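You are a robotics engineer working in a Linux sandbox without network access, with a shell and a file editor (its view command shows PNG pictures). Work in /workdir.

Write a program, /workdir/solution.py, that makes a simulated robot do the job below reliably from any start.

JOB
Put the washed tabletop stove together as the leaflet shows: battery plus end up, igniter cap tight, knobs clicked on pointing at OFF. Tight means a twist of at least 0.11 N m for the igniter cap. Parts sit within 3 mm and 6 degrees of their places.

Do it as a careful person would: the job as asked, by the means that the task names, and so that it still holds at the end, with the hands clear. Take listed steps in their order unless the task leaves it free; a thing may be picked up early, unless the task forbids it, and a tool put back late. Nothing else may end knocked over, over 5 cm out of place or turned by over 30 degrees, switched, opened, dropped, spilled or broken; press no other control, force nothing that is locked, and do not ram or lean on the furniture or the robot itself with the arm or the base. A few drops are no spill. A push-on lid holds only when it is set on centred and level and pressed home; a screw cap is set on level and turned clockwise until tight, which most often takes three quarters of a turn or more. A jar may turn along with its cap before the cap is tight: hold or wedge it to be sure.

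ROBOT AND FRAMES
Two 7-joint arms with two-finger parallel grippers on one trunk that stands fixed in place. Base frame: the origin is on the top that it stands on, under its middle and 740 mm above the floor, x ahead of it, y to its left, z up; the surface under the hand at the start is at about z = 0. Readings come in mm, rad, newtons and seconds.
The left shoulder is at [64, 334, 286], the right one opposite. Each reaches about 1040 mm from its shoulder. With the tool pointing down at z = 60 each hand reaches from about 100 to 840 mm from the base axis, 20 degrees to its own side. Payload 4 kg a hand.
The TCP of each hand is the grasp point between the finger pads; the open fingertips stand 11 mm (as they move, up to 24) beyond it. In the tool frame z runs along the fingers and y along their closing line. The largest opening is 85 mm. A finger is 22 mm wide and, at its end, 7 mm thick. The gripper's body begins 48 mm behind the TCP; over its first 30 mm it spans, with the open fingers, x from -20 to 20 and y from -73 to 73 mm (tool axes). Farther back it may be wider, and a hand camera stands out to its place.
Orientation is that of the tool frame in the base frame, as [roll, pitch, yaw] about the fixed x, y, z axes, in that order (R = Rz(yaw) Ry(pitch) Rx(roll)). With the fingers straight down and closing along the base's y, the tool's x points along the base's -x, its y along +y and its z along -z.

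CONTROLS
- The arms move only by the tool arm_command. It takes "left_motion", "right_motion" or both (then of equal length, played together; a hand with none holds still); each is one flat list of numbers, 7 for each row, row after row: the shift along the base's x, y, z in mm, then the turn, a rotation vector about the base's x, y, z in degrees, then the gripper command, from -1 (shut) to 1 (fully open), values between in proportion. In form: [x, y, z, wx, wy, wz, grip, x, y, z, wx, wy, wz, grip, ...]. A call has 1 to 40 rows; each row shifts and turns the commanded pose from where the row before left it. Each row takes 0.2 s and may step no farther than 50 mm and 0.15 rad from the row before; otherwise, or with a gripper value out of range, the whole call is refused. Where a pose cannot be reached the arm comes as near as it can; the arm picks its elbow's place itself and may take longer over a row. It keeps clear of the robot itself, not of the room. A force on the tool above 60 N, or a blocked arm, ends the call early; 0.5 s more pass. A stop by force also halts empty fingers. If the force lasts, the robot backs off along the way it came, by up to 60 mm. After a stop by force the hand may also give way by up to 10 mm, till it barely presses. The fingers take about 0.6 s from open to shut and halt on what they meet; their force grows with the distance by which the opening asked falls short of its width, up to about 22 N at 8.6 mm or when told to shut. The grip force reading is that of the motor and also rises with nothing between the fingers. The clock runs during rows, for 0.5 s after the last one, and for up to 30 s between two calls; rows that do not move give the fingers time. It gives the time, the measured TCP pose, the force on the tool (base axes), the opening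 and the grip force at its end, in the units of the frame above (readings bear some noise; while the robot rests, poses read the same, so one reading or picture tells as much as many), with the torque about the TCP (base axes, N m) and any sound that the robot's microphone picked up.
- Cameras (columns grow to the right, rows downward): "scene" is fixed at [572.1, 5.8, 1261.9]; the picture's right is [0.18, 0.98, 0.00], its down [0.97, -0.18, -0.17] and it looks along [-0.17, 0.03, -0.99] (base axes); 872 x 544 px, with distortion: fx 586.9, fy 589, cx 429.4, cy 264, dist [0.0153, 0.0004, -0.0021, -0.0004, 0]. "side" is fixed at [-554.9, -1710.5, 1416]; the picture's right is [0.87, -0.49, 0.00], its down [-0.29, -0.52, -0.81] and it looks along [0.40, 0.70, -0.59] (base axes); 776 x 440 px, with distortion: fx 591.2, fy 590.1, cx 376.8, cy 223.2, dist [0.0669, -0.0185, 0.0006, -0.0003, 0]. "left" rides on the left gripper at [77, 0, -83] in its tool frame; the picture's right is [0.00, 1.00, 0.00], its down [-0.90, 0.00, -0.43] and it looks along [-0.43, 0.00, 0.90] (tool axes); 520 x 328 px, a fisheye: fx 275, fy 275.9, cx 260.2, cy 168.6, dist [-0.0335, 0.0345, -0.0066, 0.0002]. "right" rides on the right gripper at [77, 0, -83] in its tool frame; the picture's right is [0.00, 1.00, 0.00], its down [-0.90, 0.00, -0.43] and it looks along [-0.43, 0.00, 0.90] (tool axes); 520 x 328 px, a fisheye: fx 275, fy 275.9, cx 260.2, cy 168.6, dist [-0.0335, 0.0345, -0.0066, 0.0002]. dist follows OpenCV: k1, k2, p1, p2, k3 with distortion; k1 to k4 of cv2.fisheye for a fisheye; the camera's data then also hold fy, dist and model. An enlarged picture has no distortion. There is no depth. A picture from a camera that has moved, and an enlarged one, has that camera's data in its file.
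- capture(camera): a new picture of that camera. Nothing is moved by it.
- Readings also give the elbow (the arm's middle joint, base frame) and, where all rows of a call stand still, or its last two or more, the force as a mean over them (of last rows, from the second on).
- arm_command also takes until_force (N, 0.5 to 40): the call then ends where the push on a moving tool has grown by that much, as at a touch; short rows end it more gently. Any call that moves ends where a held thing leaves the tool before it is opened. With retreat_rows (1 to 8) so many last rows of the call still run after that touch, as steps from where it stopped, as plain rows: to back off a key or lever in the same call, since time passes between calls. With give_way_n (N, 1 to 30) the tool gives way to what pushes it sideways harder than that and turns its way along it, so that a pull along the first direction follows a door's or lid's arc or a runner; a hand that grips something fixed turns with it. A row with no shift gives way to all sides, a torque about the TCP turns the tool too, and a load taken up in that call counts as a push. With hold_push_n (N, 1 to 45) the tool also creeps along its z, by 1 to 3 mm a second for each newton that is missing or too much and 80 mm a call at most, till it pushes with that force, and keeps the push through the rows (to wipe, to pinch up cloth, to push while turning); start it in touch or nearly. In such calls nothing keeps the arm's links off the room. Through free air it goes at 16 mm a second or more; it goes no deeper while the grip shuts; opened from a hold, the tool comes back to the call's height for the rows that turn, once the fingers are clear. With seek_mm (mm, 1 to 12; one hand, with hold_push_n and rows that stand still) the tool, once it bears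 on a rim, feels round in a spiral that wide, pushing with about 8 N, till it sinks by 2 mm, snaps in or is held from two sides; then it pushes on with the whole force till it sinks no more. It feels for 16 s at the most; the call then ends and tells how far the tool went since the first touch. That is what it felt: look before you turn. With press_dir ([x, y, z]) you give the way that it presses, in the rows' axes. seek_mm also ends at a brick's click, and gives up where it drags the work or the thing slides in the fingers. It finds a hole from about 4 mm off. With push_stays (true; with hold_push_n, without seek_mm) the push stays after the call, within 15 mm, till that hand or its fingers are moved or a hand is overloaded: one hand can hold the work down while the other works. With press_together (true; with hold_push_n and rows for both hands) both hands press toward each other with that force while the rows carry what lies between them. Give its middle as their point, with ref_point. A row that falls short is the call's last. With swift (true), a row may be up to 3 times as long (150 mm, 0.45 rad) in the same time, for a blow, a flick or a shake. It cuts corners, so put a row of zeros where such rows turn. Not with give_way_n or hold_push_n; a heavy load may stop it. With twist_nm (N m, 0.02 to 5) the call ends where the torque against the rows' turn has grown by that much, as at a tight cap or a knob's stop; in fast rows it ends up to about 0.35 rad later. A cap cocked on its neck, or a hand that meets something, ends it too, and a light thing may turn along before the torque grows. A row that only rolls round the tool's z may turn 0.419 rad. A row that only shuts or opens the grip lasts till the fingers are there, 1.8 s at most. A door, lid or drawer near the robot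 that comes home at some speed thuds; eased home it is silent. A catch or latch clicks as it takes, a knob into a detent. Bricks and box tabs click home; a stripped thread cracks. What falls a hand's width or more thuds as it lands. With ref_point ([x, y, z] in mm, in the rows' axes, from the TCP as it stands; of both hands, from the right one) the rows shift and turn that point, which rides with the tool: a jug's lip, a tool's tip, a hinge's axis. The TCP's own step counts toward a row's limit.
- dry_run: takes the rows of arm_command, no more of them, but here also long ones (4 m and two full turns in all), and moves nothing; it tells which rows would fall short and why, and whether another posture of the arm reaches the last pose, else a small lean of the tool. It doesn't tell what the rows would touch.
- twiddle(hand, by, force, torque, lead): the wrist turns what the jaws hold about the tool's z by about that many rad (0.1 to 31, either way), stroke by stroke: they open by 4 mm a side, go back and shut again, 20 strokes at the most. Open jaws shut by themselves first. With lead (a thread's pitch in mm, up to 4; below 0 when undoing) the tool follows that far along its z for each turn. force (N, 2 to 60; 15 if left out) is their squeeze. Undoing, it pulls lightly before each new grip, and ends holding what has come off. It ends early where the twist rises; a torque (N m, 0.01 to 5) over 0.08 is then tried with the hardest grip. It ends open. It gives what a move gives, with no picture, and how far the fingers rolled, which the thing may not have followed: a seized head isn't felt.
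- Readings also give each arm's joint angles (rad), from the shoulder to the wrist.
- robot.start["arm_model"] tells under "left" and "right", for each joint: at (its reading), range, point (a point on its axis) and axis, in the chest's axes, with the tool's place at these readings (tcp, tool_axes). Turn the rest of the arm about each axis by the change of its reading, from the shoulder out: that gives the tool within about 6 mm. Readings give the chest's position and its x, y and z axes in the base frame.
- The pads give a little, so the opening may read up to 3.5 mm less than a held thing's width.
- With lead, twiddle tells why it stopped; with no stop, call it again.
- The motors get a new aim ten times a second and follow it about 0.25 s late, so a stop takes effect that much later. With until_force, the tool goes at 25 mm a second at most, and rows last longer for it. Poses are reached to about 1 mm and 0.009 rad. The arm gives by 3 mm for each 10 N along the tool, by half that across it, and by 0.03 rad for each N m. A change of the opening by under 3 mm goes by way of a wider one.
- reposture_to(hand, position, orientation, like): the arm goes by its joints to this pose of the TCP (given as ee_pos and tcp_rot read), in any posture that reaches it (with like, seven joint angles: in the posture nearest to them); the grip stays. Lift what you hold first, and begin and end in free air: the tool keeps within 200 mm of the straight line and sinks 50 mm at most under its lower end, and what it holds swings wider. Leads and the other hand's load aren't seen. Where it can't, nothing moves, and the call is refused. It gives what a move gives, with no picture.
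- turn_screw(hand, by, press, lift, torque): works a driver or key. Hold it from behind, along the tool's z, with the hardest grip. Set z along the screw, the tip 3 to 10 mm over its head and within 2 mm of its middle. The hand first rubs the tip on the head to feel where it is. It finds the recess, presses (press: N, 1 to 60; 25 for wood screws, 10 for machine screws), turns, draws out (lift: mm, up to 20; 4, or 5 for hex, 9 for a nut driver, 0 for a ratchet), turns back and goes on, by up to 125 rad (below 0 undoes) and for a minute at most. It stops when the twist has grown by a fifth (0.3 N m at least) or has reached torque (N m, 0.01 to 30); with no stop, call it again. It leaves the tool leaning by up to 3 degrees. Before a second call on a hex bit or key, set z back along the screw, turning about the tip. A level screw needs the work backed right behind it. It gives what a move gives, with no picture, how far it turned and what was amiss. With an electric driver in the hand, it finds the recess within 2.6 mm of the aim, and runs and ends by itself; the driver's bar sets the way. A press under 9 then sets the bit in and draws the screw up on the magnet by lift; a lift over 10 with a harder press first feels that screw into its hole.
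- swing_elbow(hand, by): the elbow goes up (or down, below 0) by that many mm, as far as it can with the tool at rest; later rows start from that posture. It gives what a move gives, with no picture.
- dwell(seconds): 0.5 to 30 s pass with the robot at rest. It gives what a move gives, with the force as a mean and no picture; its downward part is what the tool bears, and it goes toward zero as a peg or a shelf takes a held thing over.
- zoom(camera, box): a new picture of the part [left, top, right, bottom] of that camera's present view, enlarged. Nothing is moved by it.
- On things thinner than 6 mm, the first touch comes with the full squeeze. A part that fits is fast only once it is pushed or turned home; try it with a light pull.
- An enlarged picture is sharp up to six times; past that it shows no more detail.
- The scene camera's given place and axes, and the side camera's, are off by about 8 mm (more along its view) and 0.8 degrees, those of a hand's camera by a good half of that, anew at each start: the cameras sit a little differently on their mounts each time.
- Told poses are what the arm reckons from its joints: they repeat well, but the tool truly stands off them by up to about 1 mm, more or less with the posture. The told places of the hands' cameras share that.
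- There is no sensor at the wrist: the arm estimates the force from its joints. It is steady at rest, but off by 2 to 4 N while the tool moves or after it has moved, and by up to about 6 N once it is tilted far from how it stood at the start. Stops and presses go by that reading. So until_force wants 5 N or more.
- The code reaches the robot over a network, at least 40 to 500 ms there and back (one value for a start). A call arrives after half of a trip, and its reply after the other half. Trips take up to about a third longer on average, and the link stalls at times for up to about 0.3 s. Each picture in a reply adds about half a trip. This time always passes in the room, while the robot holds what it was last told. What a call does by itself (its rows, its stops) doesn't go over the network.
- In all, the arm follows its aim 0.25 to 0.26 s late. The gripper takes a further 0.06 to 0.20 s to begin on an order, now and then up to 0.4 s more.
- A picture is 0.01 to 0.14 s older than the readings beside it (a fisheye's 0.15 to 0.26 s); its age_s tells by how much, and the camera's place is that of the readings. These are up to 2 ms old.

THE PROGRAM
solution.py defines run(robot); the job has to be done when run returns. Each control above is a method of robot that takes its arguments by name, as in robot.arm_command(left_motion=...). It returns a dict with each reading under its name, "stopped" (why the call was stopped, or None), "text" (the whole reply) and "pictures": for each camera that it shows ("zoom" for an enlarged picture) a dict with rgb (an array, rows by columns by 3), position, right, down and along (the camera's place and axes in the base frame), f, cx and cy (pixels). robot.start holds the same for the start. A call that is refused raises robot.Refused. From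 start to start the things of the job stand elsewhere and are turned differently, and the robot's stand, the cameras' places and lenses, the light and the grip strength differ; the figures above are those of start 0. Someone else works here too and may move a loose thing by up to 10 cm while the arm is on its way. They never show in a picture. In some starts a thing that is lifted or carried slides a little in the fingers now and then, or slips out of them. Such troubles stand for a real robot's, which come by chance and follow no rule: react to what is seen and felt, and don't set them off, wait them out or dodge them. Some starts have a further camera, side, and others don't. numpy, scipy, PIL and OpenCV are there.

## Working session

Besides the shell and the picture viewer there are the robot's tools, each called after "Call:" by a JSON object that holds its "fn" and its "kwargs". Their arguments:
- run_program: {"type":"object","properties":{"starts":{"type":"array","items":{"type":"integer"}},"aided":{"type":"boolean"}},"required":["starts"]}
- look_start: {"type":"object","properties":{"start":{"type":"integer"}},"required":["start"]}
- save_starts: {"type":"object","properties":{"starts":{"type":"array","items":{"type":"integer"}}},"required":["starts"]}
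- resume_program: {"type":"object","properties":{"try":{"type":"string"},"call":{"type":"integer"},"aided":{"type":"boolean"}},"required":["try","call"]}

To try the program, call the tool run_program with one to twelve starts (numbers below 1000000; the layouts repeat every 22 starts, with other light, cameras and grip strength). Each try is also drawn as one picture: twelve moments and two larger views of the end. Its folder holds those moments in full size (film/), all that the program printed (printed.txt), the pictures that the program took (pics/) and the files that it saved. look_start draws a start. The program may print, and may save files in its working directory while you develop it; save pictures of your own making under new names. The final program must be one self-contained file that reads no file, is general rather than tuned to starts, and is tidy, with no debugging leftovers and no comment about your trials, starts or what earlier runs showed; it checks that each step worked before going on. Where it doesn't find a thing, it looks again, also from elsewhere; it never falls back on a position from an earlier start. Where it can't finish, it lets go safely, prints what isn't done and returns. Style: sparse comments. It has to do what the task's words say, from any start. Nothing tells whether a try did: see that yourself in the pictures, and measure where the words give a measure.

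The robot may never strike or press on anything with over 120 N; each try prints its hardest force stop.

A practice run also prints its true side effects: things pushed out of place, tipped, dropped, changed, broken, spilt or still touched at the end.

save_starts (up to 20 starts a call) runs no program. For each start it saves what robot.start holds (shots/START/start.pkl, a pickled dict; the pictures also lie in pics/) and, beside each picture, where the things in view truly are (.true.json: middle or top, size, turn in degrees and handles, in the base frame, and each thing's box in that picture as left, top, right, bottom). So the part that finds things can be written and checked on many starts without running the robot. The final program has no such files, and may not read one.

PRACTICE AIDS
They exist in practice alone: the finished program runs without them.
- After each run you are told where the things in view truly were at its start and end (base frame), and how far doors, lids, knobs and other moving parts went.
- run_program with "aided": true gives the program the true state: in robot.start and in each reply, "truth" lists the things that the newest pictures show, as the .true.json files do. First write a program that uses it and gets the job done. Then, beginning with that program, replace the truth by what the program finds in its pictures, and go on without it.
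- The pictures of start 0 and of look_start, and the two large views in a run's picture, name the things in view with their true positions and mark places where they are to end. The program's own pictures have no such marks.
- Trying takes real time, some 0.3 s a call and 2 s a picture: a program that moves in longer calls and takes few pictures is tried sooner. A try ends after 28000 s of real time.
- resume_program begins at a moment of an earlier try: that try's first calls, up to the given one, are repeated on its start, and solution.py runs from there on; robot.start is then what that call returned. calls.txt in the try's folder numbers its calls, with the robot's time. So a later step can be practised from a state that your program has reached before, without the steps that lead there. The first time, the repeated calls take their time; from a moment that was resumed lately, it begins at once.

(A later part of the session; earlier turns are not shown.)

```bash
cd /workdir; cat dev/p4_scene.py
```

```text
# ---------------------------------------------------------------- getting about and finding things

COUNTS = {'drip pan': 2, 'burner head': 2, 'flame ring': 2, 'burner cap': 2, 'pan support': 2, 'wok ring': 1,
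          'igniter cap': 1, 'bezel': 2, 'knob': 2, 'holder': 1, 'battery': 1}
ROLLERS = ('battery', 'igniter cap', 'knob')
CELLS = np.array([(x, y, 10.0) for x in range(-30, 700, 35) for y in range(-800, 840, 35)])


def lying(kind):
    return shift(-SHAPES[kind].height / 2, 0, SHAPES[kind].radius) @ turn('y', 90)


def resting_poses(kind, spot, toppled=False):
    """Groups of poses in which the part may rest on a level surface."""
    groups = [[spot], [spot @ shift(z=50) @ DOWN]] if kind == 'battery' else [[spot]]
    if kind == 'battery' or (toppled and kind in ROLLERS):
        groups.append([spot @ turn('z', a) @ lying(kind) for a in range(0, 360, 24)])
    return groups


def leaning_poses(kind, spot):
    """Tilted poses over the spot, with the lowest point on its level."""
    step, poses = 12 if SHAPES[kind].radius > 50 else 18, []
    for tilt in range(0, 130 if kind in ROLLERS else 61, step):
        thing = Thing(kind, turn('y', tilt))
        lean = shift(-thing.middle()[0], 0, -thing.hull()[:, 2].min()) @ thing.pose
        count = max(1, 4 * round(90 * np.sin(np.radians(tilt)) / step))
        poses += [spot @ turn('z', 360 * i / count) @ lean for i in range(count)]
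    return poses


def by_likelihood(found):
    """Marks down sightings in unusual poses, and puts the best first."""
    for thing in found:
        tilt = round(tilt_of(thing.pose))
        thing.score *= 0.8 if tilt > 150 else 1 if tilt < 3 or (thing.kind == 'battery' and not thing.astray) else 0.9
    return sorted(found, key=lambda t: -t.score)


def surroundings(thing, margin):
    """Points that enclose the thing."""
    shape = thing.shape
    return carried(thing.pose, np.vstack([around(shape.radius + margin, z, 16) for z in (0, shape.height)]
                                         + [[(0, 0, -margin), (0, 0, shape.height + margin)]]))


def clash(a, b):
    """Whether two sightings cannot both be true."""
    if {a.kind, b.kind} == {'battery', 'holder'}:
        return False
    if a.astray or b.astray:
        return 'stove' not in (a.kind, b.kind) and norm((a.middle() - b.middle())[:2]) < (25 if a.kind == b.kind else 6)
    if 'stove' in (a.kind, b.kind):
        return min(a.distance(b.middle()), b.distance(a.middle())) < 0
    return norm(a.middle() - b.middle()) < 0.85 * (a.shape.tubes[0, 3] + b.shape.tubes[0, 3]) + 4


def evidence(thing):
    """A shape with more edges is less likely to match by chance."""
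    return (thing.score - 0.35) * np.sqrt(len(thing.shape.edges()))


class Workplace:
    def __init__(self, robot):
        self.robot, self.readings, self.room = robot, dict(robot.start), Room()
        self.arms = [Arm(robot, self.readings, name) for name in ('left', 'right')]
        self.scene = Camera(robot, 'scene', self.arms)
        self.cameras = {arm: Camera(robot, arm.name, self.arms, arm) for arm in self.arms}
        self.unseen = np.ones(len(CELLS), bool)
        self.stove, self.area, self.dropped, self.calibrated, self.disproved = None, None, set(), [], []

    def other(self, arm):
        return self.arms[arm is self.arms[0]]

    def riders(self, arm, load):
        """Balls that cover the hand and its load, in the tool frame."""
        balls = hand_balls(round(max(arm.width, arm.opening)))
        return np.vstack([balls, load_balls(load.shape, inv(arm.tool) @ load.pose)]) if load else balls

    def route(self, arm, goal, load=None):
        return plan_route(self.room, arm, arm.joints, arm.tool, goal, self.riders(arm, load), [load])

    def parking(self, arm, space, leeway=45):
        """Legs that take the arm away from the space that the other one needs; None if it can't get clear."""
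        def room_left(q, margin):
            balls = arm.balls(q)
            balls[:, 3] += np.minimum(margin, 10 + 10 * np.arange(len(balls)))
            return gap_between(balls[balls[:, 3] > min(margin + 6, 60)], space)

        now, neighbour = room_left(arm.joints, leeway), self.other(arm).balls()
        spots = [arm.polar_pose(arm.side * azimuth, radius, z) for azimuth in range(-30, 91, 10)
                 for radius, z in ((300, 190), (400, 200), (520, 200)) if now < 0]
        gaps = [(room_left(arm.posture(spot), leeway), spot) for spot in spots
                if self.room.gap(carried(spot, hand_balls(85))) > 0]
        for gap, spot in sorted(gaps, key=lambda pair: 0.04 * apart(pair[1], arm.tool) - min(pair[0], 65)):
            route = gap > now + 5 and room_left(arm.posture(spot), 10) > 0 and self.route(arm, spot)
            if route and gap_between(route.swept, neighbour) > min(20, gap_between(arm.balls(), neighbour) - 3):
                return route.legs + [[]] * int(room_left(route.joints, leeway) < min(0, gap - 3))
        return [] if room_left(arm.joints, 10) > 0 else None

    def follow(self, arm, legs):
        """Tells whether the arm got to the end."""
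        for i, leg in enumerate(legs):
            stopped = (i and arm.reposture(arm.tool)) or (leg and arm.glide(*leg, rest=2))
            if stopped:
                raise Trouble(stopped)
            if leg and not arm.is_at(leg[-1]):
                return False
        return True

    def travel(self, arm, goal, load=None):
        for leeway in (35, 70, 100):
            route = self.route(arm, goal, load)
            aside = route and self.parking(self.other(arm), route.swept, leeway)
            if aside is None:
                break
            self.follow(self.other(arm), aside)
            if self.follow(arm, route.legs):
                return
        raise Trouble(f'the {arm.name} arm finds no free way')

    def untangle(self):
        """Brings an arm whose shoulder starts bent backwards into the usual posture."""
        for arm in self.arms:
            if arm.joints[1] < 0:
                azimuth = bearing(arm.to_wrist(arm.tool))
                arm.reposture(arm.polar_pose(azimuth, 400, 300, 0.5 * wrap(heading_of(arm.tool) - azimuth)))

    def loose(self):
        return [t for t in self.room.things if t.kind in COUNTS and t.kind != 'holder' and not t.fitted]

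    def missing(self, trust=0.5):
        return [kind for kind, count in COUNTS.items()
                if sum(t.score >= trust for t in self.room.of_kind(kind)) < count]

    def note(self, thing):
        """Adds a sighting, unless better ones speak against it."""
        things = self.room.things
        rivals = [t for t in things if t.kind != 'leaflet' and not t.fitted and clash(t, thing)]
        kin = sorted((t for t in self.room.of_kind(thing.kind) if t not in rivals), key=lambda t: t.score)
        if len(kin) >= COUNTS[thing.kind]:
            rivals.append(kin[0])
        if all(evidence(t) < evidence(thing) for t in rivals):
            things[:] = [t for t in things if t not in rivals] + [thing]

    def doubt(self, things):
        """These are to be looked for again, and any clear new sighting overrules them."""
        for thing in things:
            thing.score = min(thing.score, 0.52)

    def disprove(self, thing):
        self.room.things.remove(thing)
        self.disproved.append(thing)

    def take_in(self, view, trust):
        middle = view.point_at(view.size / 2, 0)
        reach = min(430, 0.55 * view.size.max() / view.scale(middle))
        if not self.stove:
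            self.find_stove(view, shift(*middle), reach)
        for kind in self.missing(0.7):
            found = self.find_loose(view, kind, middle, reach, COUNTS[kind])
            hints = self.green_spots(view) if kind == 'battery' else []
            hints += [t.middle() for t in found if 0.3 < t.score < 0.75 and not hints]
            found += [t for hint in hints for t in self.find_loose(view, kind, hint, 20)]
            if kind in self.dropped and (kind == 'battery' or view.camera is self.scene):
                areas = [(hint, 30) for hint in hints] if kind == 'battery' else [(middle, reach)]
                for (near, extent), z in product(areas, (0, DECK)):
                    found += self.find_astray(view, kind, view.onto_level(near, z + 15) - [0, 0, 15], extent)
            for thing in sorted(found, key=lambda t: -t.score):
                if thing.score >= trust and not any(t.kind == kind and apart(t.pose, thing.pose) < 12
                                                    for t in self.disproved):
                    self.note(thing)
        if self.area is None:
            self.room.place_walls(25 if self.calibrated else 0)

    def find_astray(self, view, kind, near, reach, skip=None):
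        """Looks for a part that has come to rest on or against something else, with its foot at the level of near."""
        others = [t for t in self.room.things if t is not skip and t.kind != 'leaflet']

        def rests(guess, slack=12):
            middle, points = guess.middle(), np.vstack([guess.hull(), guess.middle()])
            gaps = [t.distance(points).min() for t in (*others, self.room.mast, self.room.pillars)
                    if norm(t.middle() - middle) < t.shape.reach + guess.shape.reach]
            twins = [t for t in others if t.kind == kind or {t.kind, kind} == {'battery', 'holder'}]
            return (abs(min(gaps, default=slack)) < slack
                    and all(norm(t.middle() - middle) > min(45, 1.1 * t.shape.radius) for t in twins))

        spot = shift(*near) @ turn('z', yaw_of(self.stove.pose))
        found = find(view, kind, leaning_poses(kind, spot), reach, 5, others, ANY_WAY, rests)
        for poses in resting_poses(kind, spot, True):
            found += find(view, kind, poses, reach, 3, others, plausible=rests)
        for thing in found:
            thing.astray = True
            thing.score *= ramp(view.in_sight(view.own_edges(thing)[:, :3], others).mean(), 0.15, 0.6)
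        return by_likelihood([thing for thing in found if rests(thing, 7)])

    def green_spots(self, view):
        green = cv2.GaussianBlur(colour_match('green', view.tone), (0, 0), 3)
        peaks = np.argwhere((green == cv2.dilate(green, np.ones((41, 41), np.uint8))) & (green > 0.2))
        spots = []
        for spot in (view.point_at(peak[::-1], 15) for peak in sorted(peaks, key=lambda peak: -green[tuple(peak)])):
            if all(norm(spot - other) > 20 for other in spots):
                spots.append(spot)
        return [spot for spot in spots[:30] if self.on_table(view, Thing('battery', shift(*spot[:2])))
                or ('battery' in self.dropped and self.stove.distance(view.onto_level(spot, DECK)) < 20)][:4]

    def find_loose(self, view, kind, near, reach, count=1, others=()):
        others = others or self.room.of_kind('stove')
        found = [thing for poses in resting_poses(kind, shift(*near[:2]), kind in self.dropped)
                 for thing in find(view, kind, poses, reach, count, others,
                                   plausible=lambda guess: reach < 30 or self.on_table(view, guess))]
        for holder in self.room.of_kind('holder') if kind == 'battery' else ():
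            if abs(holder.middle() - near)[:2].max() < reach + 10:
                found = [t for t in found if norm((t.middle() - holder.middle())[:2]) > 20]
                found += [self.in_holder(view, holder, poses[0]) for poses in resting_poses(kind, shift(z=4))[:2]]
        return by_likelihood(found)

    def on_table(self, view, thing):
        fixed = [self.room.mast, self.room.pillars, *self.room.of_kind('stove')]
        if any(t.distance(thing.middle()) < 5 for t in fixed):
            return False
        ring = around(thing.shape.reach + 6, 0, 36) + thing.middle() * [1, 1, 0]
        ring = ring[view.in_sight(ring, [thing, *fixed])]
        return len(ring) > 5 and view.shows('table', ring) > 0.35

    def in_holder(self, view, holder, pose):
        battery, holder = Thing('battery', holder.pose @ pose), Thing('holder', holder.pose)
        fit([view], [battery, holder], ON_LEVEL, 4)
        fit([view], [battery], (0.3, 0.3, 0.1, 1, 1, 1), 1, [holder])
        battery.score, battery.view = appraise(view, battery, [holder]), view
        return battery

    def find_stove(self, view, near, reach):
        for burner in find(view, 'burner', [near], reach, 2):
            if burner.score > 0.55 and not self.stove:
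                wide = view.camera.look(around(300, DECK) + burner.pose[:3, 3])
                poses = [burner.pose @ turn('z', a) @ shift(-x, -y) for x, y in BURNERS for a in np.arange(0, 360, 0.5)]
                stove = Thing('stove', best_poses(wide, poses, SHAPES['stove'].marks[::2], blur=1)[0])
                fit([wide], [stove], (10, 10, 8, 0.01, 0.01, 5), 5)
                if appraise(wide, stove) > 0.62:
                    stove.score, stove.view, self.stove = 9, wide, stove
                    self.room.things[:] = [t for t in self.room.things if not clash(t, stove)] + [stove]

    def find_leaflet(self):
        """The leaflet leans back behind the stove; if it isn't seen, it may be anywhere there."""
        back = carried(self.stove.pose, self.stove.shape.marks[:, :3])[:, 0].max()
        poses = [shift(back + x, self.stove.pose[1, 3] + y) @ turn('z', yaw) @ turn('y', -60)
                 for x, y, yaw in product(range(0, 140, 5), range(-70, 71, 5), np.arange(-7.5, 8, 1.5))]
        edges = SHAPES['leaflet'].marks
        view = self.scene.look(np.vstack([carried(pose, edges[:, :3]) for pose in poses[::97]]))
        options = [Thing('leaflet', pose) for pose in best_poses(view, poses, edges[::2], blur=2.5)[:40:5]]
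        for option in options:
            fit([view], [option], (10, 10, 2, 0.1, 0.5, 3), 6)
            option.score, option.view = appraise(view, option, [self.stove]), view
        best = max(options, key=lambda option: option.score)
        self.room.things += [best] if best.score > 0.55 else [
            Thing('leaflet', shift(back + x, self.stove.pose[1, 3] + y) @ turn('y', -60))
            for x, y in product((15, 100), (-20, 20))]
        self.room.place_walls(0)

    def open_cells(self, balls):
        """The cells of the table that the scene camera sees past the robot."""
        fixed = [(*t[:2], z, t[3]) for t in (*self.room.mast.shape.tubes, *self.room.pillars.shape.tubes)
                 for z in np.arange(t[4] + t[3] / 2, t[5], t[3])]
        pixels = self.scene.pixels(CELLS)
        return (((pixels > 8) & (pixels < self.scene.size - 8)).all(1)
                & ~shaded(CELLS, self.scene.mount[:3, 3], np.vstack([fixed, *balls]), 8))

    def scan(self, done, trust, width=800):
        """Takes enlarged scene pictures of what hasn't been seen yet."""
        pixels, visible = self.scene.pixels(CELLS), self.open_cells([arm.balls() for arm in self.arms])
        per_mm = self.scene.f / self.scene.mount[2, 3]
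        half = width / 2 * per_mm * self.scene.size / self.scene.size[0]
        covers = (abs(pixels[:, None] - pixels) < half - 45 * per_mm).all(2)
        while not done():
            gains = covers @ (self.unseen * visible * self.promise())
            best = gains.argmax()
            if gains[best] < 1.5:
                return
            self.take_in(self.scene.zoom(pixels[best] - half, pixels[best] + half), trust)
            self.unseen &= ~(covers[best] & visible)

    def promise(self):
        """How likely each cell is to hold a part: they lie near one another."""
        spots = [t.middle() for t in self.room.things if t.kind != 'leaflet'] or [CELLS.mean(0)]
        nearest = norm(CELLS[:, None] - np.array(spots), axis=2).min(1)
        taken = [self.room.mast, self.room.pillars] + ([] if self.dropped & set(self.missing()) else self.room.things)
        return np.all([t.distance(CELLS) > 15 for t in taken], 0) * (0.1 + ramp(nearest, 380, 180))

    def look_from_elsewhere(self, trust):
        """Moves the arm that uncovers most for the scene camera, or sees most with its own."""
        wanted, options = self.unseen * self.promise(), []
        for arm, azimuth, radius, twist in product(self.arms, range(-90, 91, 15), (350, 480), (0, -140, 140)):
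            tool = arm.polar_pose(arm.side * azimuth, radius, 230, twist)
            balls = [arm.balls(arm.posture(tool)), self.other(arm).balls()]
            pixels = self.cameras[arm].pixels(CELLS, tool) / self.cameras[arm].size
            own = ((pixels > [0.16, 0.42]) & (pixels < [0.84, 0.92])).all(1) & (arm in self.calibrated)
            gain = wanted @ (own | self.open_cells(balls))
            options.append((gain * (1 - abs(twist) / 700), wanted @ own, own, arm, tool))
        for gain, own_gain, own, arm, tool in sorted(options, key=lambda option: -option[0]):
            if gain > 0.3 and self.room.gap(carried(tool, hand_balls(85))) > 10 and self.route(arm, tool):
                arm.width = 85
                self.travel(arm, tool)
                if own_gain > 0.3:
                    self.take_in(self.cameras[arm].zoom((0, 70), self.cameras[arm].size), trust)
                    self.unseen &= ~own | self.open_cells([arm.balls() for arm in self.arms])
                return True
        return False

    def survey(self, done):
        for trust, width in ((0.6, 800), (0.5, 560)):
            for _ in range(8):
                self.scan(done, trust, width)
                if done() or not self.look_from_elsewhere(trust):
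                    break
            if done():
                return True
            self.unseen[:], self.disproved = True, []
            self.dropped.update(self.missing() if self.stove else ())
            self.doubt(self.loose())
        return False

    def calibrate(self, arm):
        """Finds how the hand's camera sits, and the stove's exact pose, from three views of a burner."""
        camera, options, views = self.cameras[arm], [], []
        for burner in BURNERS:
            x, y, _ = carried(self.stove.pose, [*burner, 0])
            azimuth = bearing(np.array([x, y]) - arm.shoulder[:2])
            first = 1 if wrap(heading_of(arm.tool) - azimuth) > 0 else -1
            tools = [shift(x, y, z) @ turn('z', azimuth + first * twist) @ DOWN
                     for z, twist in ((170, 95), (150, 0), (150, -85))]
            gap = min(self.room.gap(carried(tool, hand_balls(85))) for tool in tools)
            options.append((max(map(arm.strain, tools)) + ramp(gap, 20, 0) + apart(tools[0], arm.tool) / 4000, tools))
        arm.width = 85
        for tool in min(options, key=lambda option: option[0])[1]:
            if self.route(arm, tool):
                self.travel(arm, tool)
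                views.append(camera.zoom(camera.size * [0.17, 0.12], camera.size * [0.83, 1]))
        if len(views) < 2:
            return
        stove = Thing('stove', self.stove.pose.copy())
        stove.pose[2, 3] = 0
        spot = min((stove.pose @ shift(*burner) for burner in BURNERS), key=lambda pose: apart(pose, arm.tool))
        sightings = [(view, b.pose[:2, 3]) for view in views for b in find(view, 'burner', [spot], 55,
                     spread=(10, 10, 8, 0.01, 0.01, 0.01))[:1] if b.score > 0.4]
        if len(sightings) < 2:
            return
        terms = np.vstack([np.c_[np.eye(2), -view.holder[:2, :2]] for view, _ in sightings])
        solved = np.linalg.lstsq(terms, np.concatenate([xy for _, xy in sightings]), rcond=None)[0]
        stove.pose = shift(*(solved[:2] - spot[:2, 3])) @ stove.pose
        told, camera.mount = camera.mount, shift(*solved[2:]) @ camera.mount
        for slack in (7, 4, 2):
            fit(views, [stove], (10, 10, 0.01, 0.01, 0.01, 2), slack, camera_spread=(5, 5, 7, 0.5, 0.5, 0.5))
        if min(appraise(view, stove) for view in views) < 0.4:
            camera.mount = told
            return
        if not self.calibrated:
            self.align_scene(stove.pose)
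        self.calibrated.append(arm)

    def align_scene(self, stove_pose):
        """Corrects the scene camera by the stove's true pose, and with it all that it has found."""
        before = self.scene.mount
        pivot, seen = stove_pose[:3, 3] - before[:3, 3], self.stove.pose[:3, 3] - before[:3, 3]
        tip = np.degrees(np.cross(seen, pivot) / norm(seen) / norm(pivot))
        self.scene.mount = nudged(before, np.r_[pivot * (1 - norm(seen) / norm(pivot)), tip])
        self.stove.pose = stove_pose
        for slack in (6, 3):
            fit([self.stove.view], [self.stove], (1e-3,) * 6, slack, camera_spread=(8, 8, 12, 0.8, 0.8, 0.8))
        for thing in self.room.things:
            if thing is not self.stove and thing.view:
                height, upright = thing.middle()[2], turn('z', -yaw_of(thing.pose)) @ thing.pose
                thing.pose = self.scene.mount @ inv(before) @ thing.pose
                middle = thing.view.onto_level(thing.middle(), height)
                thing.pose = turn('z', yaw_of(thing.pose)) @ upright
                thing.pose = shift(*(middle - thing.middle())) @ thing.pose

    def find_everything(self):
        self.untangle()
        if not self.survey(lambda: self.stove):
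            raise Trouble('the stove is not to be seen')
        self.find_leaflet()
        for arm in self.arms * 2:
            if arm not in self.calibrated:
                self.scan(lambda: not self.missing(0.7), 0.6)
                self.calibrate(arm)
        if not self.calibrated:
            raise Trouble('the hand cameras do not show the stove')
        self.room.place_walls(25)
        self.survey(lambda: not self.missing())
        self.area = cv2.convexHull(np.float32([t.middle()[:2] for t in self.room.things if t.kind != 'leaflet']))
```

```bash
cd /workdir; head -c 29000 dev/p5_job.py
```

```text
# ---------------------------------------------------------------- the job

Part = namedtuple('Part', 'width spare tip period entry')
Grasp = namedtuple('Grasp', 'tool width opening cost')
Plan = namedtuple('Plan', 'cost arm part grasp goal aside', defaults=[()])
Hold = namedtuple('Hold', 'arm part grip')

# Width between the pads, spare opening, height of the fingertips, turn that changes nothing, way down onto the seat.
PARTS = {
    'drip pan': Part(5, 12, 6, 0, 26), 'burner head': Part(52, 12, 7, 360, 20), 'flame ring': Part(50, 12, 2.5, 0, 7),
    'burner cap': Part(52, 12, 3, 0, 8), 'pan support': Part(6, 14, 48, 90, 48), 'wok ring': Part(9, 14, 5, 90, 10),
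    'battery': Part(14, 16, 36, 0, 38), 'igniter cap': Part(32, 12, 11, 0, 18), 'bezel': Part(46, 12, 2, 0, 20),
    'knob': Part(9, 14, 15, 360, 12),
}
STEPS = [(kind, shift(*spot, z)) for kind, spots, z in (
    ('drip pan', BURNERS[::-1], DECK), ('burner head', BURNERS, 73), ('flame ring', BURNERS, 93),
    ('burner cap', BURNERS, 100), ('pan support', BURNERS[::-1], DECK), ('wok ring', BURNERS[:1], 120),
    ('battery', [TUBE], 52), ('igniter cap', [TUBE], 79.4), ('bezel', STEMS, DECK), ('knob', STEMS, 77.5),
) for spot in spots]
HOVER = 65
THREAD_PITCH, THREAD_LENGTH, TIGHT = 2, 6, 0.11


def grip_frames(kind):
    """Where on an upright part the fingers can close; x points to the camera's side."""
    if kind == 'drip pan':
        return [turn('z', a) @ shift(60) @ turn('z', side) for a in range(0, 360, 20) for side in (90, -90)]
    if kind == 'wok ring':
        return [turn('z', a + b) @ shift(56) @ turn('z', side) for a in AXES for b in (-22, 22) for side in (90, -90)]
    if kind == 'pan support':
        return [turn('z', a) @ shift(43) @ turn('z', side) for a in DIAGONALS for side in (0, 180)]
    if kind == 'knob':
        return [turn('z', a) for a in (90, -90)]
    return [turn('z', a) for a in range(0, 360, 15) if kind != 'burner head' or abs(wrap(a, 180)) > 35]


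def grasps(part):
    """Tool poses in the part's frame. The hand may lean about its closing line."""
    rule, upright = PARTS[part.kind], part.pose[2, 2] > 0.5 or part.kind not in ROLLERS
    if upright or part.pose[2, 2] < -0.8:
        flip = shift() if upright else shift(z=part.shape.height) @ DOWN
        width, frames = rule.width, [flip @ frame @ shift(z=rule.tip) for frame in grip_frames(part.kind)]
    else:
        radius, length = part.shape.tubes[0, [3, 5]]
        foot = shift(*carried(part.pose, [0, 0, max(17, 0.72 * length)])) @ shift(z=-0.78 * radius)
        frames = [inv(part.pose) @ foot @ turn('z', bearing(part.pose[:3, 2]) + a) for a in (0, 180)]
        width = round(2 * radius)
    leans = (0, 12, -12, 22, -22, 32, -32, 42, -42) if upright else (0, 45, -45, 55, -35, 62)
    options = []
    for lean, spare in product(leans, (rule.spare, 5)):
        corner = -8 * np.clip(lean / 35, -1, 1)
        hand = (shift(z=3 + (8 - abs(corner)) * np.sin(np.radians(abs(lean)))) @ turn('y', -lean) @ DOWN
                @ shift(-corner, 0, 3 - tip_length(width)))
        cost = abs(lean) / 35 + (rule.spare - spare) / 16
        options += [Grasp(frame @ hand, width, width + spare, cost + 3 * abs((part.pose @ frame)[2, 1]))
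                    for frame in frames]
    return options


def alike(pose, period):
    return [pose @ turn('z', a) for a in range(0, 360, period or 15)]


def nearest_alike(pose, period, reference):
    angle = step_between(shift(), inv(pose) @ reference)[5]
    return pose @ turn('z', angle - wrap(angle, period) if period else angle)


class Job(Workplace):
    def __init__(self, robot):
        super().__init__(robot)
        self.plan, self.held, self.source, self.failed = None, None, None, []

    def effort(self, arm, tool, opening, part):
        """How awkward it is to have the hand there and to leave upwards; infinite where it cannot be."""
        strain = max(arm.strain(tool), arm.strain(shift(z=0.7 * HOVER) @ tool))
        if strain > 1:
            return np.inf
        q, balls = arm.posture(tool), carried(tool, hand_balls(opening))
        body = np.vstack([balls[balls[:, 3] > 14] + [0, 0, z, 2] for z in (0, 30, 60)])
        gap = min(self.room.gap(np.vstack([balls, body]), [part]), (body[:, 2] - body[:, 3]).min())
        if min(gap, (balls[:, 2] - balls[:, 3]).min() + 0.5) < 0:
            return np.inf
        leeway = self.room.gap(np.vstack([arm.link_balls(q), body]), among=self.room.tall_things(arm)) - 8
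        if leeway < 0:
            return np.inf
        return (strain ** 2 + 1.5 * ramp(gap, 6, 0) ** 2 + ramp(leeway, 30, 0) ** 2 + 0.04 * abs(q[6])
                + 0.8 * ramp(-arm.side * tool[1, 3], 60, 360))

    def plans(self, part, goals, upright=False):
        """Ways to bring the part to one of the goals (pose, cost), the easiest first."""
        known, plans = {}, []

        def effort(arm, tool, opening):
            key = arm, opening, np.round(tool + 0.0013, 2).tobytes()
            if key not in known:
                known[key] = self.effort(arm, tool, opening, part)
            return known[key]

        for arm, grasp in product(self.calibrated, sorted(grasps(part), key=lambda g: g.cost)):
            if len(plans) > 12 and grasp.cost > min(plan.cost for plan in plans) + 0.3:
                continue
            cost = grasp.cost + effort(arm, part.pose @ grasp.tool, grasp.opening) + 0.3 * sum(
                old.arm is arm and norm(step_between(old.grasp.tool, grasp.tool)) < 25 for old in self.failed)
            if cost < np.inf:
                ends = [(extra + effort(arm, goal @ grasp.tool, grasp.width + 6), goal) for goal, extra in goals
                        if tilt_of(goal @ grasp.tool) > (175 if upright else 133)]
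                plans += [Plan(cost + extra, arm, part, grasp, goal)
                          for extra, goal in sorted(ends, key=lambda end: end[0])[:2] if extra < np.inf]
        return sorted(plans, key=lambda plan: plan.cost)

    def rehearsed(self, plans):
        """The first plan with free ways to the part and on to its goal, and room for the other arm."""
        for plan in plans[:40]:
            arm, part, rule = plan.arm, plan.part, PARTS[plan.part.kind]
            start, end = part.pose @ plan.grasp.tool, plan.goal @ plan.grasp.tool
            balls = np.vstack([hand_balls(plan.grasp.width), load_balls(part.shape, inv(plan.grasp.tool))])
            carry = plan_route(self.room, arm, arm.posture(start), start, shift(z=rule.entry + 15) @ end, balls, [part])
            fetch = carry and plan_route(self.room, arm, arm.joints, arm.tool, self.raised(arm, start, HOVER),
                                         hand_balls(plan.grasp.opening + 1))
            aside = fetch and self.parking(
                self.other(arm), np.vstack([fetch.swept, carry.swept, arm.balls(arm.posture(end))]))
            if aside is not None:
                return plan._replace(aside=aside)
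        return None

    def seat_plans(self, part, seat):
        goals = [(goal, 0) for goal in alike(self.stove.pose @ seat, PARTS[part.kind].period)]
        if part.kind == 'battery':
            goals = [(shift(z=z) @ goal, z / 30) for goal, _ in goals for z in (6, 13, 20)]
        if part.kind == 'igniter cap':
            goals = [(shift(z=THREAD_LENGTH) @ goal, 0) for goal, _ in goals]
        return self.plans(part, goals, upright=part.kind in ('knob', 'igniter cap'))

    def free_spots(self, part):
        """Roomy places on the table, within the area where the parts were found."""
        room = np.min([t.distance(CELLS + [0, 0, z]) for z in (0, 60, 150) for t in
                       (self.room.mast, self.room.pillars, *self.room.things)], 0) - part.shape.reach
        inside = np.array([cv2.pointPolygonTest(self.area, (x, y), True) for x, y, _ in CELLS])
        reach = np.min([abs(norm(CELLS[:, :2] - arm.shoulder[:2], axis=1) - 420) for arm in self.calibrated], 0)
        cost = ramp(room, 50, 15) + reach / 150 + abs(CELLS[:, 1]) / 400
        spots = []
        for i in np.argsort(cost):
            if room[i] > 15 and inside[i] > 10 and all(norm(CELLS[i, :2] - spot[:2, 3]) > 80 for spot in spots):
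                spots.append(shift(*CELLS[i, :2]))
        return spots[:6]

    def stand_plan(self, part, seat=None):
        """A way to stand the part somewhere roomy; with a seat, so that it can be taken again for it."""
        for spot in self.free_spots(part):
            goals = [(goal, 0) for goal in alike(spot, 30)]
            if seat is not None:
                turns = goals if PARTS[part.kind].period == 360 else goals[:1]
                onward = [self.seat_plans(Thing(part.kind, goal), seat)[:1] for goal, _ in turns]
                goals = [(goal, plans[0].cost) for (goal, _), plans in zip(goals, onward * 12) if plans]
            plan = self.rehearsed(self.plans(part, goals))
            if plan:
                return plan
        return None

    def lay_plan(self, part):
        """A way to lay a toppled part on its side so that it can be stood up from there."""
        roll = turn('z', -bearing(-part.pose[2].round(1)))
        for spot in self.free_spots(part) if part.kind in ROLLERS and part.pose[2, 2] < 0.5 else ():
            upright = [(goal, 0) for goal in alike(spot, 30)]
            sides = [Thing(part.kind, goal @ lying(part.kind) @ roll) for goal, _ in upright]
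            goals = [(goal, onward.cost) for side in sides for onward in self.plans(side, upright)[:1]
                     for goal in alike(side.pose, 30)]
            plan = self.rehearsed(self.plans(part, goals))
            if plan:
                return plan
        return None

    def next_move(self, kind, seat):
        """A plan and whether it ends on the seat; if not, it shifts the part or a neighbour that is in the way."""
        parts = [t for t in self.loose() if t.kind == kind]
        parts = [t for t in parts if t.astray] or parts
        plans = sorted((plan for part in parts for plan in self.seat_plans(part, seat)), key=lambda plan: plan.cost)
        plan = self.rehearsed(plans)
        if plan:
            return plan, True
        for part in parts:
            plan = self.stand_plan(part, seat) or self.stand_plan(part) or self.lay_plan(part)
            for other in sorted(set(self.near(part, 40)) & set(self.loose()), key=lambda t: t.distance(part.middle())):
                plan = plan or self.stand_plan(other)
            if plan:
                return plan, False
        for part in parts:
            self.confirm(part, self.calibrated)
        raise Trouble(f'no hand can get at the {kind}')

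    def look_over(self, part, arms):
        """A close view of the part from a new side."""
        above = shift(*part.middle()) @ shift(z=part.shape.height / 2 + HOVER + 15)
        options = [(arm, above @ turn('z', heading_of(arm.tool) + angle) @ shift(aside) @ DOWN)
                   for arm, angle, aside in product(arms, (-80, 80, -45, 45, -125, 125), (0, -40, 40))]
        efforts = [self.effort(arm, tool, round(arm.width), part) + apart(tool, above) / 200 for arm, tool in options]
        if min(efforts) == np.inf:
            raise Trouble(f'no hand can get over the {part.kind}')
        arm, tool = options[np.argmin(efforts)]
        self.travel(arm, tool)
        return self.cameras[arm].look(surroundings(part, 28))

    def confirm(self, part, arms):
        """Takes a second look at the part, and strikes it off if it isn't there."""
        with suppress(Trouble):
            if self.spot_again(self.look_over(part, arms), part, 22):
                return True
        self.disprove(part)
        return False

    def near(self, part, distance):
        return [t for t in self.room.things if t is not part and t.kind != 'leaflet'
                and t.distance(part.middle()) < part.shape.reach + distance]

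    def spot_again(self, view, thing, reach):
        """Updates the thing's pose from a close view; False if it isn't there."""
        others, period = self.near(thing, 150), PARTS[thing.kind].period if thing.kind in PARTS else 0
        if thing.astray:
            foot = thing.hull()[:, 2].min()
            levels = {z for z in (0, DECK, DECK + 4, 10 * round(foot / 10)) if abs(z - foot) < 25}
            found = [t for z in levels for t in self.find_astray(view, thing.kind, [*thing.middle()[:2], z], reach, thing)]
            found.sort(key=lambda t: -t.score)
        else:
            found = self.find_loose(view, thing.kind, thing.middle(), reach, others=others)
        if not found or found[0].score < (0.32 if thing.shape.radius > 50 else 0.42) + 0.12 * thing.astray:
            return False
        best, unturned = found[0], Thing(thing.kind, nearest_alike(found[0].pose, 0, thing.pose))
        if period and abs(wrap(yaw_of(best.pose) - yaw_of(thing.pose), period)) > 15:
            fit([view], [unturned], ON_LEVEL, 2.5, others)
            best = unturned if appraise(view, unturned, others) > best.score - 0.015 else best
        thing.pose, thing.score = nearest_alike(best.pose, period, thing.pose), max(thing.score, found[0].score)
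        return True

    def raised(self, arm, tool, height):
        """The tool pose as far up, to that height, as the arm has reach and room."""
        poses = [shift(z=z) @ tool for z in np.linspace(0, height, 8)]
        gaps = [self.room.gap(arm.balls(arm.posture(pose)), among=self.room.tall_things(arm)) for pose in poses]
        free = np.minimum.accumulate(gaps) > min(gaps[0], 6) - 2
        return next((pose for pose, ok in zip(poses[::-1], free[::-1]) if ok and arm.strain(pose) < 1.1), tool)

    def pick(self, plan):
        """Takes the part up; False if it lies so differently that a new plan is needed."""
        arm, part, grasp = plan.arm, plan.part, plan.grasp
        rule, expected = PARTS[part.kind], part.pose
        self.follow(self.other(arm), plan.aside)
        arm.grip(grasp.opening)
        self.travel(arm, self.raised(arm, part.pose @ grasp.tool, HOVER))
        view = self.cameras[arm].look(surroundings(part, 28))
        if not self.spot_again(view, part, 22):
            if self.confirm(part, [arm]):
                return False
            raise Trouble(f'the {part.kind} is no longer where it was')
        for other in self.near(part, 35):
            if other.kind != 'stove' and not other.fitted and view.inside(other.middle()):
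                self.spot_again(view, other, 6)
        tool = part.pose @ grasp.tool
        if abs(step_between(expected, part.pose)).max() > 12 or self.effort(arm, tool, grasp.opening, part) == np.inf:
            return False
        entry, closing = max(12, part.shape.height - rule.tip + 8), tool[:3, 1]
        beside = shift(*(-entry * closing[:2] * closing[2] / (1 - closing[2] ** 2))) @ tool
        arm.move(shift(z=arm.tool[2, 3] - tool[2, 3] - 3) @ beside, mm=20, rest=1)
        arm.descend(shift(z=entry) @ beside, tool)
        if arm.tool[2, 3] > tool[2, 3] + 2.5:
            raise Trouble(f'the fingers met something at the {part.kind}')
        arm.grip(0)
        if not max(0.9, grasp.width - 6) < arm.opening < grasp.width + 3.5:
            arm.grip(grasp.opening)
            raise Trouble(f'the fingers missed the {part.kind}')
        self.held, self.source = Hold(arm, part, inv(arm.tool) @ part.pose), part.pose
        if not part.astray:
            arm.glide(shift(z=24) @ arm.tool, mm=12)
        elif arm.glide(shift(z=rule.entry + 8) @ arm.tool, mm=5, until_force=10):
            self.let_go()
            raise Trouble(f'the {part.kind} does not come free')
        self.check_hold()
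        return True

    def check_hold(self):
        arm, part, grip = self.held
        part.pose = arm.tool @ grip
        if arm.opening < max(0.9, self.plan.grasp.width - 12):
            self.held = None
            self.dropped.add(part.kind)
            raise Trouble(f'the {part.kind} slipped out of the fingers')

    def sight_load(self, view):
        """Measures how the part lies in the fingers. It may have slid, most likely the way that gravity pulled it."""
        arm, part, grip = self.held
        part.pose, up = arm.tool @ grip, (grip @ inv(self.source))[:3, 2]
        pads = arm.tool @ shift(z=tip_length(arm.opening) - 6) @ turn('y', bearing(-up[[2, 0]]))
        edges = moved_edges(inv(part.pose), view.seen_edges([part], []))
        guesses = [(part.pose, (0.7, 0.5, 0.4, 0.5, 0.6, 3))]
        for across, pitches, count in (([0], [0], 1), (np.arange(-12, 12.1, 1.5), range(-24, 25, 3), 3)):
            slid = [pads @ shift(x, 0, z) @ turn('y', pitch) @ inv(pads) @ part.pose
                    for x, z, pitch in product(across, np.arange(-4.5, 14, 1.5), pitches)]
            slid = best_poses(view, slid, edges[::len(edges) // 120 + 1], blur=0.7) if len(edges) else []
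            guesses += [(pose, (0.6 * count, 0.5, 1.5, 1, 0.7 * count, 3)) for pose in slid[:4 * count:4]]
        options = []
        for pose, spread in guesses:
            option = Thing(part.kind, pose)
            fit([view], [option], spread, 2.5, frame=pads)
            option.score = appraise(view, option, paint_weight=0.3)
            slide = step_between(shift(), inv(pads) @ option.pose @ inv(part.pose) @ pads)
            x, _, z, _, pitch, _ = np.maximum(abs(slide) - 0.5, 0)
            options.append((option.score - min(0.3, 0.05 * x + 0.018 * z ** 0.5 + 0.055 * pitch ** 0.5), option))
        best = max(options, key=lambda pair: pair[0])[1]
        if best.score < 0.35:
            raise Trouble(f'the {part.kind} does not lie in the fingers as it should')
        part.pose = best.pose
        self.held = Hold(arm, part, inv(arm.tool) @ part.pose)

    def sight_stove(self, view, part):
        """The stove's pose as this view has it, which cancels the arm's own small error there."""
        group = [Thing(t.kind, t.pose) for t in (self.stove, *(t for t in self.room.things if t.fitted))]
        edges, brass = view.seen_edges(group, [part]), BRASS[view.in_sight(BRASS, [part, *group])]
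        if len(edges) > 20:
            shifts = [shift(x, y) for x, y in product(np.arange(-4, 4.1, 0.5), repeat=2)]
            best = best_poses(view, shifts, edges, [('brass', brass)] * (len(brass) > 12))[0]
            group = [Thing(t.kind, best @ t.pose) for t in group]
            fit([view], group, (1, 1, 0.3, 0.01, 0.01, 0.01), 1, [part])
        return group[0].pose

    def lower(self, tool, entry):
        """Lowers the held part till it bears; gives how far the hand stays above the tool pose."""
        arm = self.held.arm
        above = np.clip(arm.tool[2, 3] - tool[2, 3], entry + 5, entry + 14)
        arm.move(shift(z=above) @ tool, shift(z=entry + 4) @ tool, mm=12, rest=2)
        self.check_hold()
        arm.descend(*(shift(z=z) @ tool for z in ([22, -2] if entry > 40 else [-2])))
        self.check_hold()
        return arm.tool[2, 3] - tool[2, 3]

    def set_down(self, goal, insist=False):
        arm, part, grip = self.held
        self.travel(arm, self.raised(arm, shift(z=25) @ goal @ inv(grip), HOVER - 25), part)
        self.check_hold()
        with suppress(Trouble):
            self.sight_load(self.cameras[arm].look(surroundings(part, 15)))
        tool = goal @ inv(self.held.grip)
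        if self.lower(tool, max(20, arm.tool[2, 3] - tool[2, 3] - 4)) > 8 and not insist:
            raise Trouble(f'something lies where the {part.kind} was to be set down')
        self.let_go()
        part.pose, part.astray = goal, False

    def viewpoint(self, goal):
        """A tool pose over the seat, drawn back if it can be so that a small part doesn't hide its seat."""
        arm, part, grip = self.held
        over = self.raised(arm, shift(z=PARTS[part.kind].entry + 8) @ goal @ inv(grip), 17)
        for distance in (30, 20, 10) if part.shape.radius < 30 else ():
            tool = shift(*carried(turn('z', heading_of(over)), [-distance, 0, 0])) @ over
            route = (arm.strain(tool) < 1.1 and self.room.gap(carried(tool, self.riders(arm, part)), [part]) > 8
                     and self.route(arm, tool, part))
            if route and self.parking(self.other(arm), route.swept) is not None:
                return tool
        return over

    def set_on_seat(self, goal):
        arm, part, _ = self.held
        rule = PARTS[part.kind]
        allowed = 6 if part.kind == 'knob' else 2
        for feeling in (0, 3, 4):
            self.travel(arm, self.viewpoint(goal), part)
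            self.check_hold()
            view = self.cameras[arm].look(np.vstack([surroundings(part, 12), surroundings(Thing(part.kind, goal), 22)]))
            self.sight_load(view)
            seen = self.sight_stove(view, part) @ inv(self.stove.pose) @ goal
            tool = nearest_alike(seen, rule.period, part.pose) @ inv(self.held.grip)
            if self.lower(tool, rule.entry) > allowed and feeling:
                arm.rows([np.zeros(6)] * 3, hold_push_n=9, seek_mm=feeling, press_dir=[0, 0, -1])
                self.check_hold()
            if arm.tool[2, 3] - tool[2, 3] < allowed:
                return
            arm.glide(shift(z=rule.entry + 8) @ tool, mm=8)
            self.check_hold()
        raise Trouble(f'the {part.kind} does not go down onto its seat')

    def let_go(self):
        arm, part, grip = self.held
        part.pose, part.astray, self.held = arm.tool @ grip, True, None
        arm.grip(max(arm.opening, self.plan.grasp.width + 7))
        arm.glide(shift(z=15) @ arm.tool, self.raised(arm, arm.tool, HOVER), mm=25, rest=2)

    def click_on(self, arm):
        """Pushes the knob home till it is heard to snap on, or holds against a light pull."""
        for force in (10, 16, 24):
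            heard = arm.readings['heard']
            arm.glide(shift(z=-force * 1.5) @ arm.tool, mm=2, until_force=force)
            if 'snap' in f"{heard} {arm.readings['heard']}":
                return
            home = arm.tool
            arm.glide(shift(z=3) @ home, rest=2)
            if arm.tool[2, 3] < home[2, 3] + 1.2:
                return
        raise Trouble('the knob does not click on')

    def twist_borne(self, arm):
        """The twist that the cap stands while the pads slide round it, against the reading with open fingers."""
        def twist(degrees):
            arm.roll(degrees)
            return arm.reading('wrist_torque')[2]

        free = [twist(2) for _ in range(6)]
        arm.grip(0)
        borne = [twist(4) for _ in range(9)]
        arm.grip(arm.opening + 12)
        return np.mean(borne[2:]) - np.mean(free)

    def screw_on(self, arm):
        start, last_joint, travel = arm.tool, min(arm.joints[6], 1.9), 0
        for _ in range(5):
            stopped = arm.call('twiddle', hand=arm.name, by=22, force=15, torque=0.2, lead=THREAD_PITCH)
            arm.width = arm.opening
            travel += THREAD_PITCH * arm.readings['fingers rolled'] / (2 * np.pi)
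            if stopped and travel > 0.75 * THREAD_LENGTH:
                arm.roll(np.degrees(last_joint - arm.joints[6]))
                arm.glide(pose_of(start[:3, 3] - [0, 0, THREAD_LENGTH], arm.tool[:3, :3]))
                if self.twist_borne(arm) > 1.4 * TIGHT:
                    return
            if travel > 1.6 * THREAD_LENGTH:
                break
        arm.call('twiddle', hand=arm.name, by=-25, force=20, lead=-THREAD_PITCH)
        arm.grip(0)
        raise Trouble('the igniter cap does not screw down tight')

    def is_seated(self, view, part, seat):
        home = nearest_alike(self.sight_stove(view, part) @ seat, PARTS[part.kind].period, part.pose)
        others, options = self.near(part, 60), [Thing(part.kind, home), Thing(part.kind, part.pose)]
        for option in options:
            fit([view], [option], (1, 1, 1, 1.5, 1.5, 5), 2, others)
            option.score = appraise(view, option, others, paint_weight=0.3)
        best = options[options[1].score > options[0].score + 0.05]
        part.pose = best.pose
        off = step_between(home, best.pose)
        return best.score > 0.4 and norm(off[:3]) < 2.2 and norm(off[3:5]) < 3.5 and (
            abs(off[5]) < 4.5 or not PARTS[part.kind].period)

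    def attempt(self, kind, seat):
        """Makes one move towards seating a part of that kind; tells whether one is seated."""
        self.plan, final = self.next_move(kind, seat)
        arm, part = self.plan.arm, self.plan.part
        if not self.pick(self.plan):
            self.failed.append(self.plan)
            return False
        if not final:
            self.set_down(self.plan.goal)
            return False
        self.set_on_seat(self.plan.goal)
        fasten = {'knob': self.click_on, 'igniter cap': self.screw_on}.get(kind)
        if fasten:
            fasten(arm)
        self.let_go()
        if (self.is_seated(self.cameras[arm].look(surroundings(part, 25)), part, seat)
                or self.is_seated(self.look_over(part, [arm]), part, seat) or fasten):
            part.pose = nearest_alike(self.stove.pose @ seat, PARTS[kind].period, part.pose)
            part.fitted, part.score = True, 9
        return part.fitted

    def recover(self):
        """Brings the hand clear and empty, and looks afresh at what lies under it."""
        arm, part = self.plan.arm, self.plan.part
        if self.held:
            with suppress(Trouble):
                self.check_hold()
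        if self.held:
            arm.glide(self.raised(arm, arm.tool, 30), mm=8, until_force=12)
            spot = self.free_spots(part)[0] @ turn('z', yaw_of(part.pose)) if part.astray else self.source
            self.set_down(spot, insist=True)
        arm.glide(self.raised(arm, arm.tool, max(20, 200 - arm.tool[2, 3])), mm=25)
        arm.width = 85
        arm.rows([np.zeros(6)] * 4)
        if part in self.room.things:
            self.room.things.remove(part)
        view = self.cameras[arm].zoom((0, 0), self.cameras[arm].size)
        self.doubt(t for t in self.loose() if apart(t.pose, arm.tool) < 170 and view.inside(t.middle())
                   and appraise(view, t, self.near(t, 150)) < 0.4)
        self.take_in(view, 0.6)

    def fit_part(self, kind, seat):
        self.failed, upset = [], False
        for _ in range(9):
            try:
                if upset:
                    self.failed.append(self.plan)
                    self.recover()
                self.plan, upset = None, False
                self.unseen[:] = True
                if not self.survey(lambda: kind not in self.missing()):
                    break
                if self.attempt(kind, seat):
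                    return
            except (Trouble, self.robot.Refused) as trouble:
                print(f'Trying again: {trouble}.')
                upset = bool(self.plan)
        raise Trouble(f'a {kind} is not to be seen' if kind in self.missing() else f'the {kind} could not be fitted')

    def withdraw(self):
        if self.held:
            arm = self.held.arm
            arm.glide(shift(z=25 - arm.tool[2, 3]) @ arm.tool, mm=5, until_force=6)
            self.let_go()
        for arm in self.arms:
            arm.glide(self.raised(arm, arm.tool, max(0, 260 - arm.tool[2, 3])), mm=25)

    def work(self):
        steps = list(STEPS)
        try:
            self.find_everything()
            while steps:
                self.fit_part(*steps[0])
                steps.pop(0)
        except (Trouble, self.robot.Refused) as trouble:
            print(f'Giving up: {trouble}. Not fitted: {", ".join(kind for kind, _ in steps)}.')
        self.withdraw()


def run(robot):
    Job(robot).work()
```

```bash
cd /workdir; for s in 48 58 54 51; do echo "== $s"; cat runs/024_start$s/printed.txt | cut -c1-150; tail -2 runs/024_start$s/log.txt | cut -c1-200; ls -la --time-style=full-iso runs/024_start$s/log.txt runs/024_start$s/solution.py | awk '{print $7}' | cut -c1-8 | xargs; done
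```

```text
== 48
 74   143 FORCED DROP burner head [ 103.4 -113.7  110. ]
 76   143    lies [([169.0, -585.0, 13.0], 0), ([440.0, -333.0, 13.0], 180)]
Trying again: forced slip.
Trying again: the burner head is no longer where it was.
Trying again: the burner head is no longer where it was.
Trying again: the burner head is no longer where it was.
Trying again: the burner head is no longer where it was.
Trying again: the burner head is no longer where it was.
248  1053 spot_again False burner head [ 440.7 -334.     0. ] y-221.3 t0.0 s0.57 sc 0.12 TRUE d[ 0.7 -1.  -0.5] y-41.0 t180 z[0.0, 25.0] #120
248  1053 TROUBLE the burner head is no longer where it was
00:02:26 23:36:01
== 58
 88   156 FORCED DROP burner head [  80.1 -107.9  111.6]
 90   156    lies [([356.0, 301.0, 86.0], 0), ([220.0, 113.0, 85.0], 11)]
Trying again: forced slip.
122   230 FORCED DROP flame ring [132.8  26.6 116. ]
124   230    lies [([286.0, -289.0, 7.0], 0), ([271.0, -105.0, 7.0], 0)]
Trying again: forced slip.
234   427 FORCED DROP wok ring [132.4  87.  146.1]
236   427    lies [([430.0, 67.0, 108.0], 32)]
Trying again: forced slip.
Trying again: stopped in row 14 (left hand): the held thing left the tool; the commanded pose is now the measured one.
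413   960 FORCED DROP knob [ 104.9 -110.   110. ]
415   960    lies [([145.0, -216.0, 14.0], 0)]
Trying again: forced slip.
Trying again: no hand can get at the knob.
Trying again: no hand can get at the knob.
Trying again: no hand can get at the knob.
Trying again: no hand can get at the knob.
469  1287 next_move log failed AttributeError("'str' object has no attribute 'arm'")
469  1287 TROUBLE no hand can get at the knob
00:04:42 23:36:00
== 54
 36    74 FORCED DROP drip pan [-137.7   30.6  110.1]
 38    74    lies [([214.0, 710.0, 8.0], 0), ([357.0, 352.0, 91.0], 15)]
Trying again: forced slip.
 73   192 FORCED DROP drip pan [-163.2   44.4  110. ]
 75   192    lies [([370.0, 378.0, 87.0], 13), ([357.0, 110.0, 76.0], 0)]
Trying again: forced slip.
Trying again: the drip pan does not come free.
Trying again: stopped in row 7 (right hand): the held thing left the tool; the commanded pose is now the measured one.
189   638 FORCED DROP burner head [209.9  91.  110. ]
191   638    lies [([424.0, -109.0, 26.0], 90), ([357.0, 321.0, 86.0], 0)]
Trying again: forced slip.
253  1025 GAVE UP a burner head is not to be seen
265  1058 FORCED DROP battery [137.2 -26.7 110. ]
267  1058    lies [([259.0, 55.0, 75.0], 90)]
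Trying again: forced slip.
351  1344 FORCED DROP bezel [191.4 -80.9 110.1]
353  1344    lies [([248.0, 25.0, 73.0], 0), ([237.0, 321.0, 73.0], 0)]
Trying again: forced slip.
353  1344    lies [([248.0, 25.0, 73.0], 0), ([237.0, 321.0, 73.0], 0)]
353  1344 TROUBLE forced slip
00:04:01 23:36:00
== 51
 50   114 FORCED DROP drip pan [-72.5  73.9 110. ]
 52   114    lies [([182.0, 659.0, 8.0], 0), ([343.0, 235.0, 88.0], 12)]
Trying again: forced slip.
Trying again: the drip pan is no longer where it was.
Trying again: the drip pan is no longer where it was.
Trying again: the drip pan is no longer where it was.
Trying again: the drip pan is no longer where it was.
Trying again: the drip pan is no longer where it was.
Trying again: the drip pan is no longer where it was.
Trying again: the drip pan is no longer where it was.
Trying again: the drip pan is no longer where it was.
205  1206 GAVE UP a drip pan is not to be seen
205  1206 spot_again False drip pan [374.5 224.1 121.7] y-4.8 t63.9 s0.66 ASTRAY sc 0.14 #114
205  1206 TROUBLE the drip pan is no longer where it was
00:06:43 23:35:59
```

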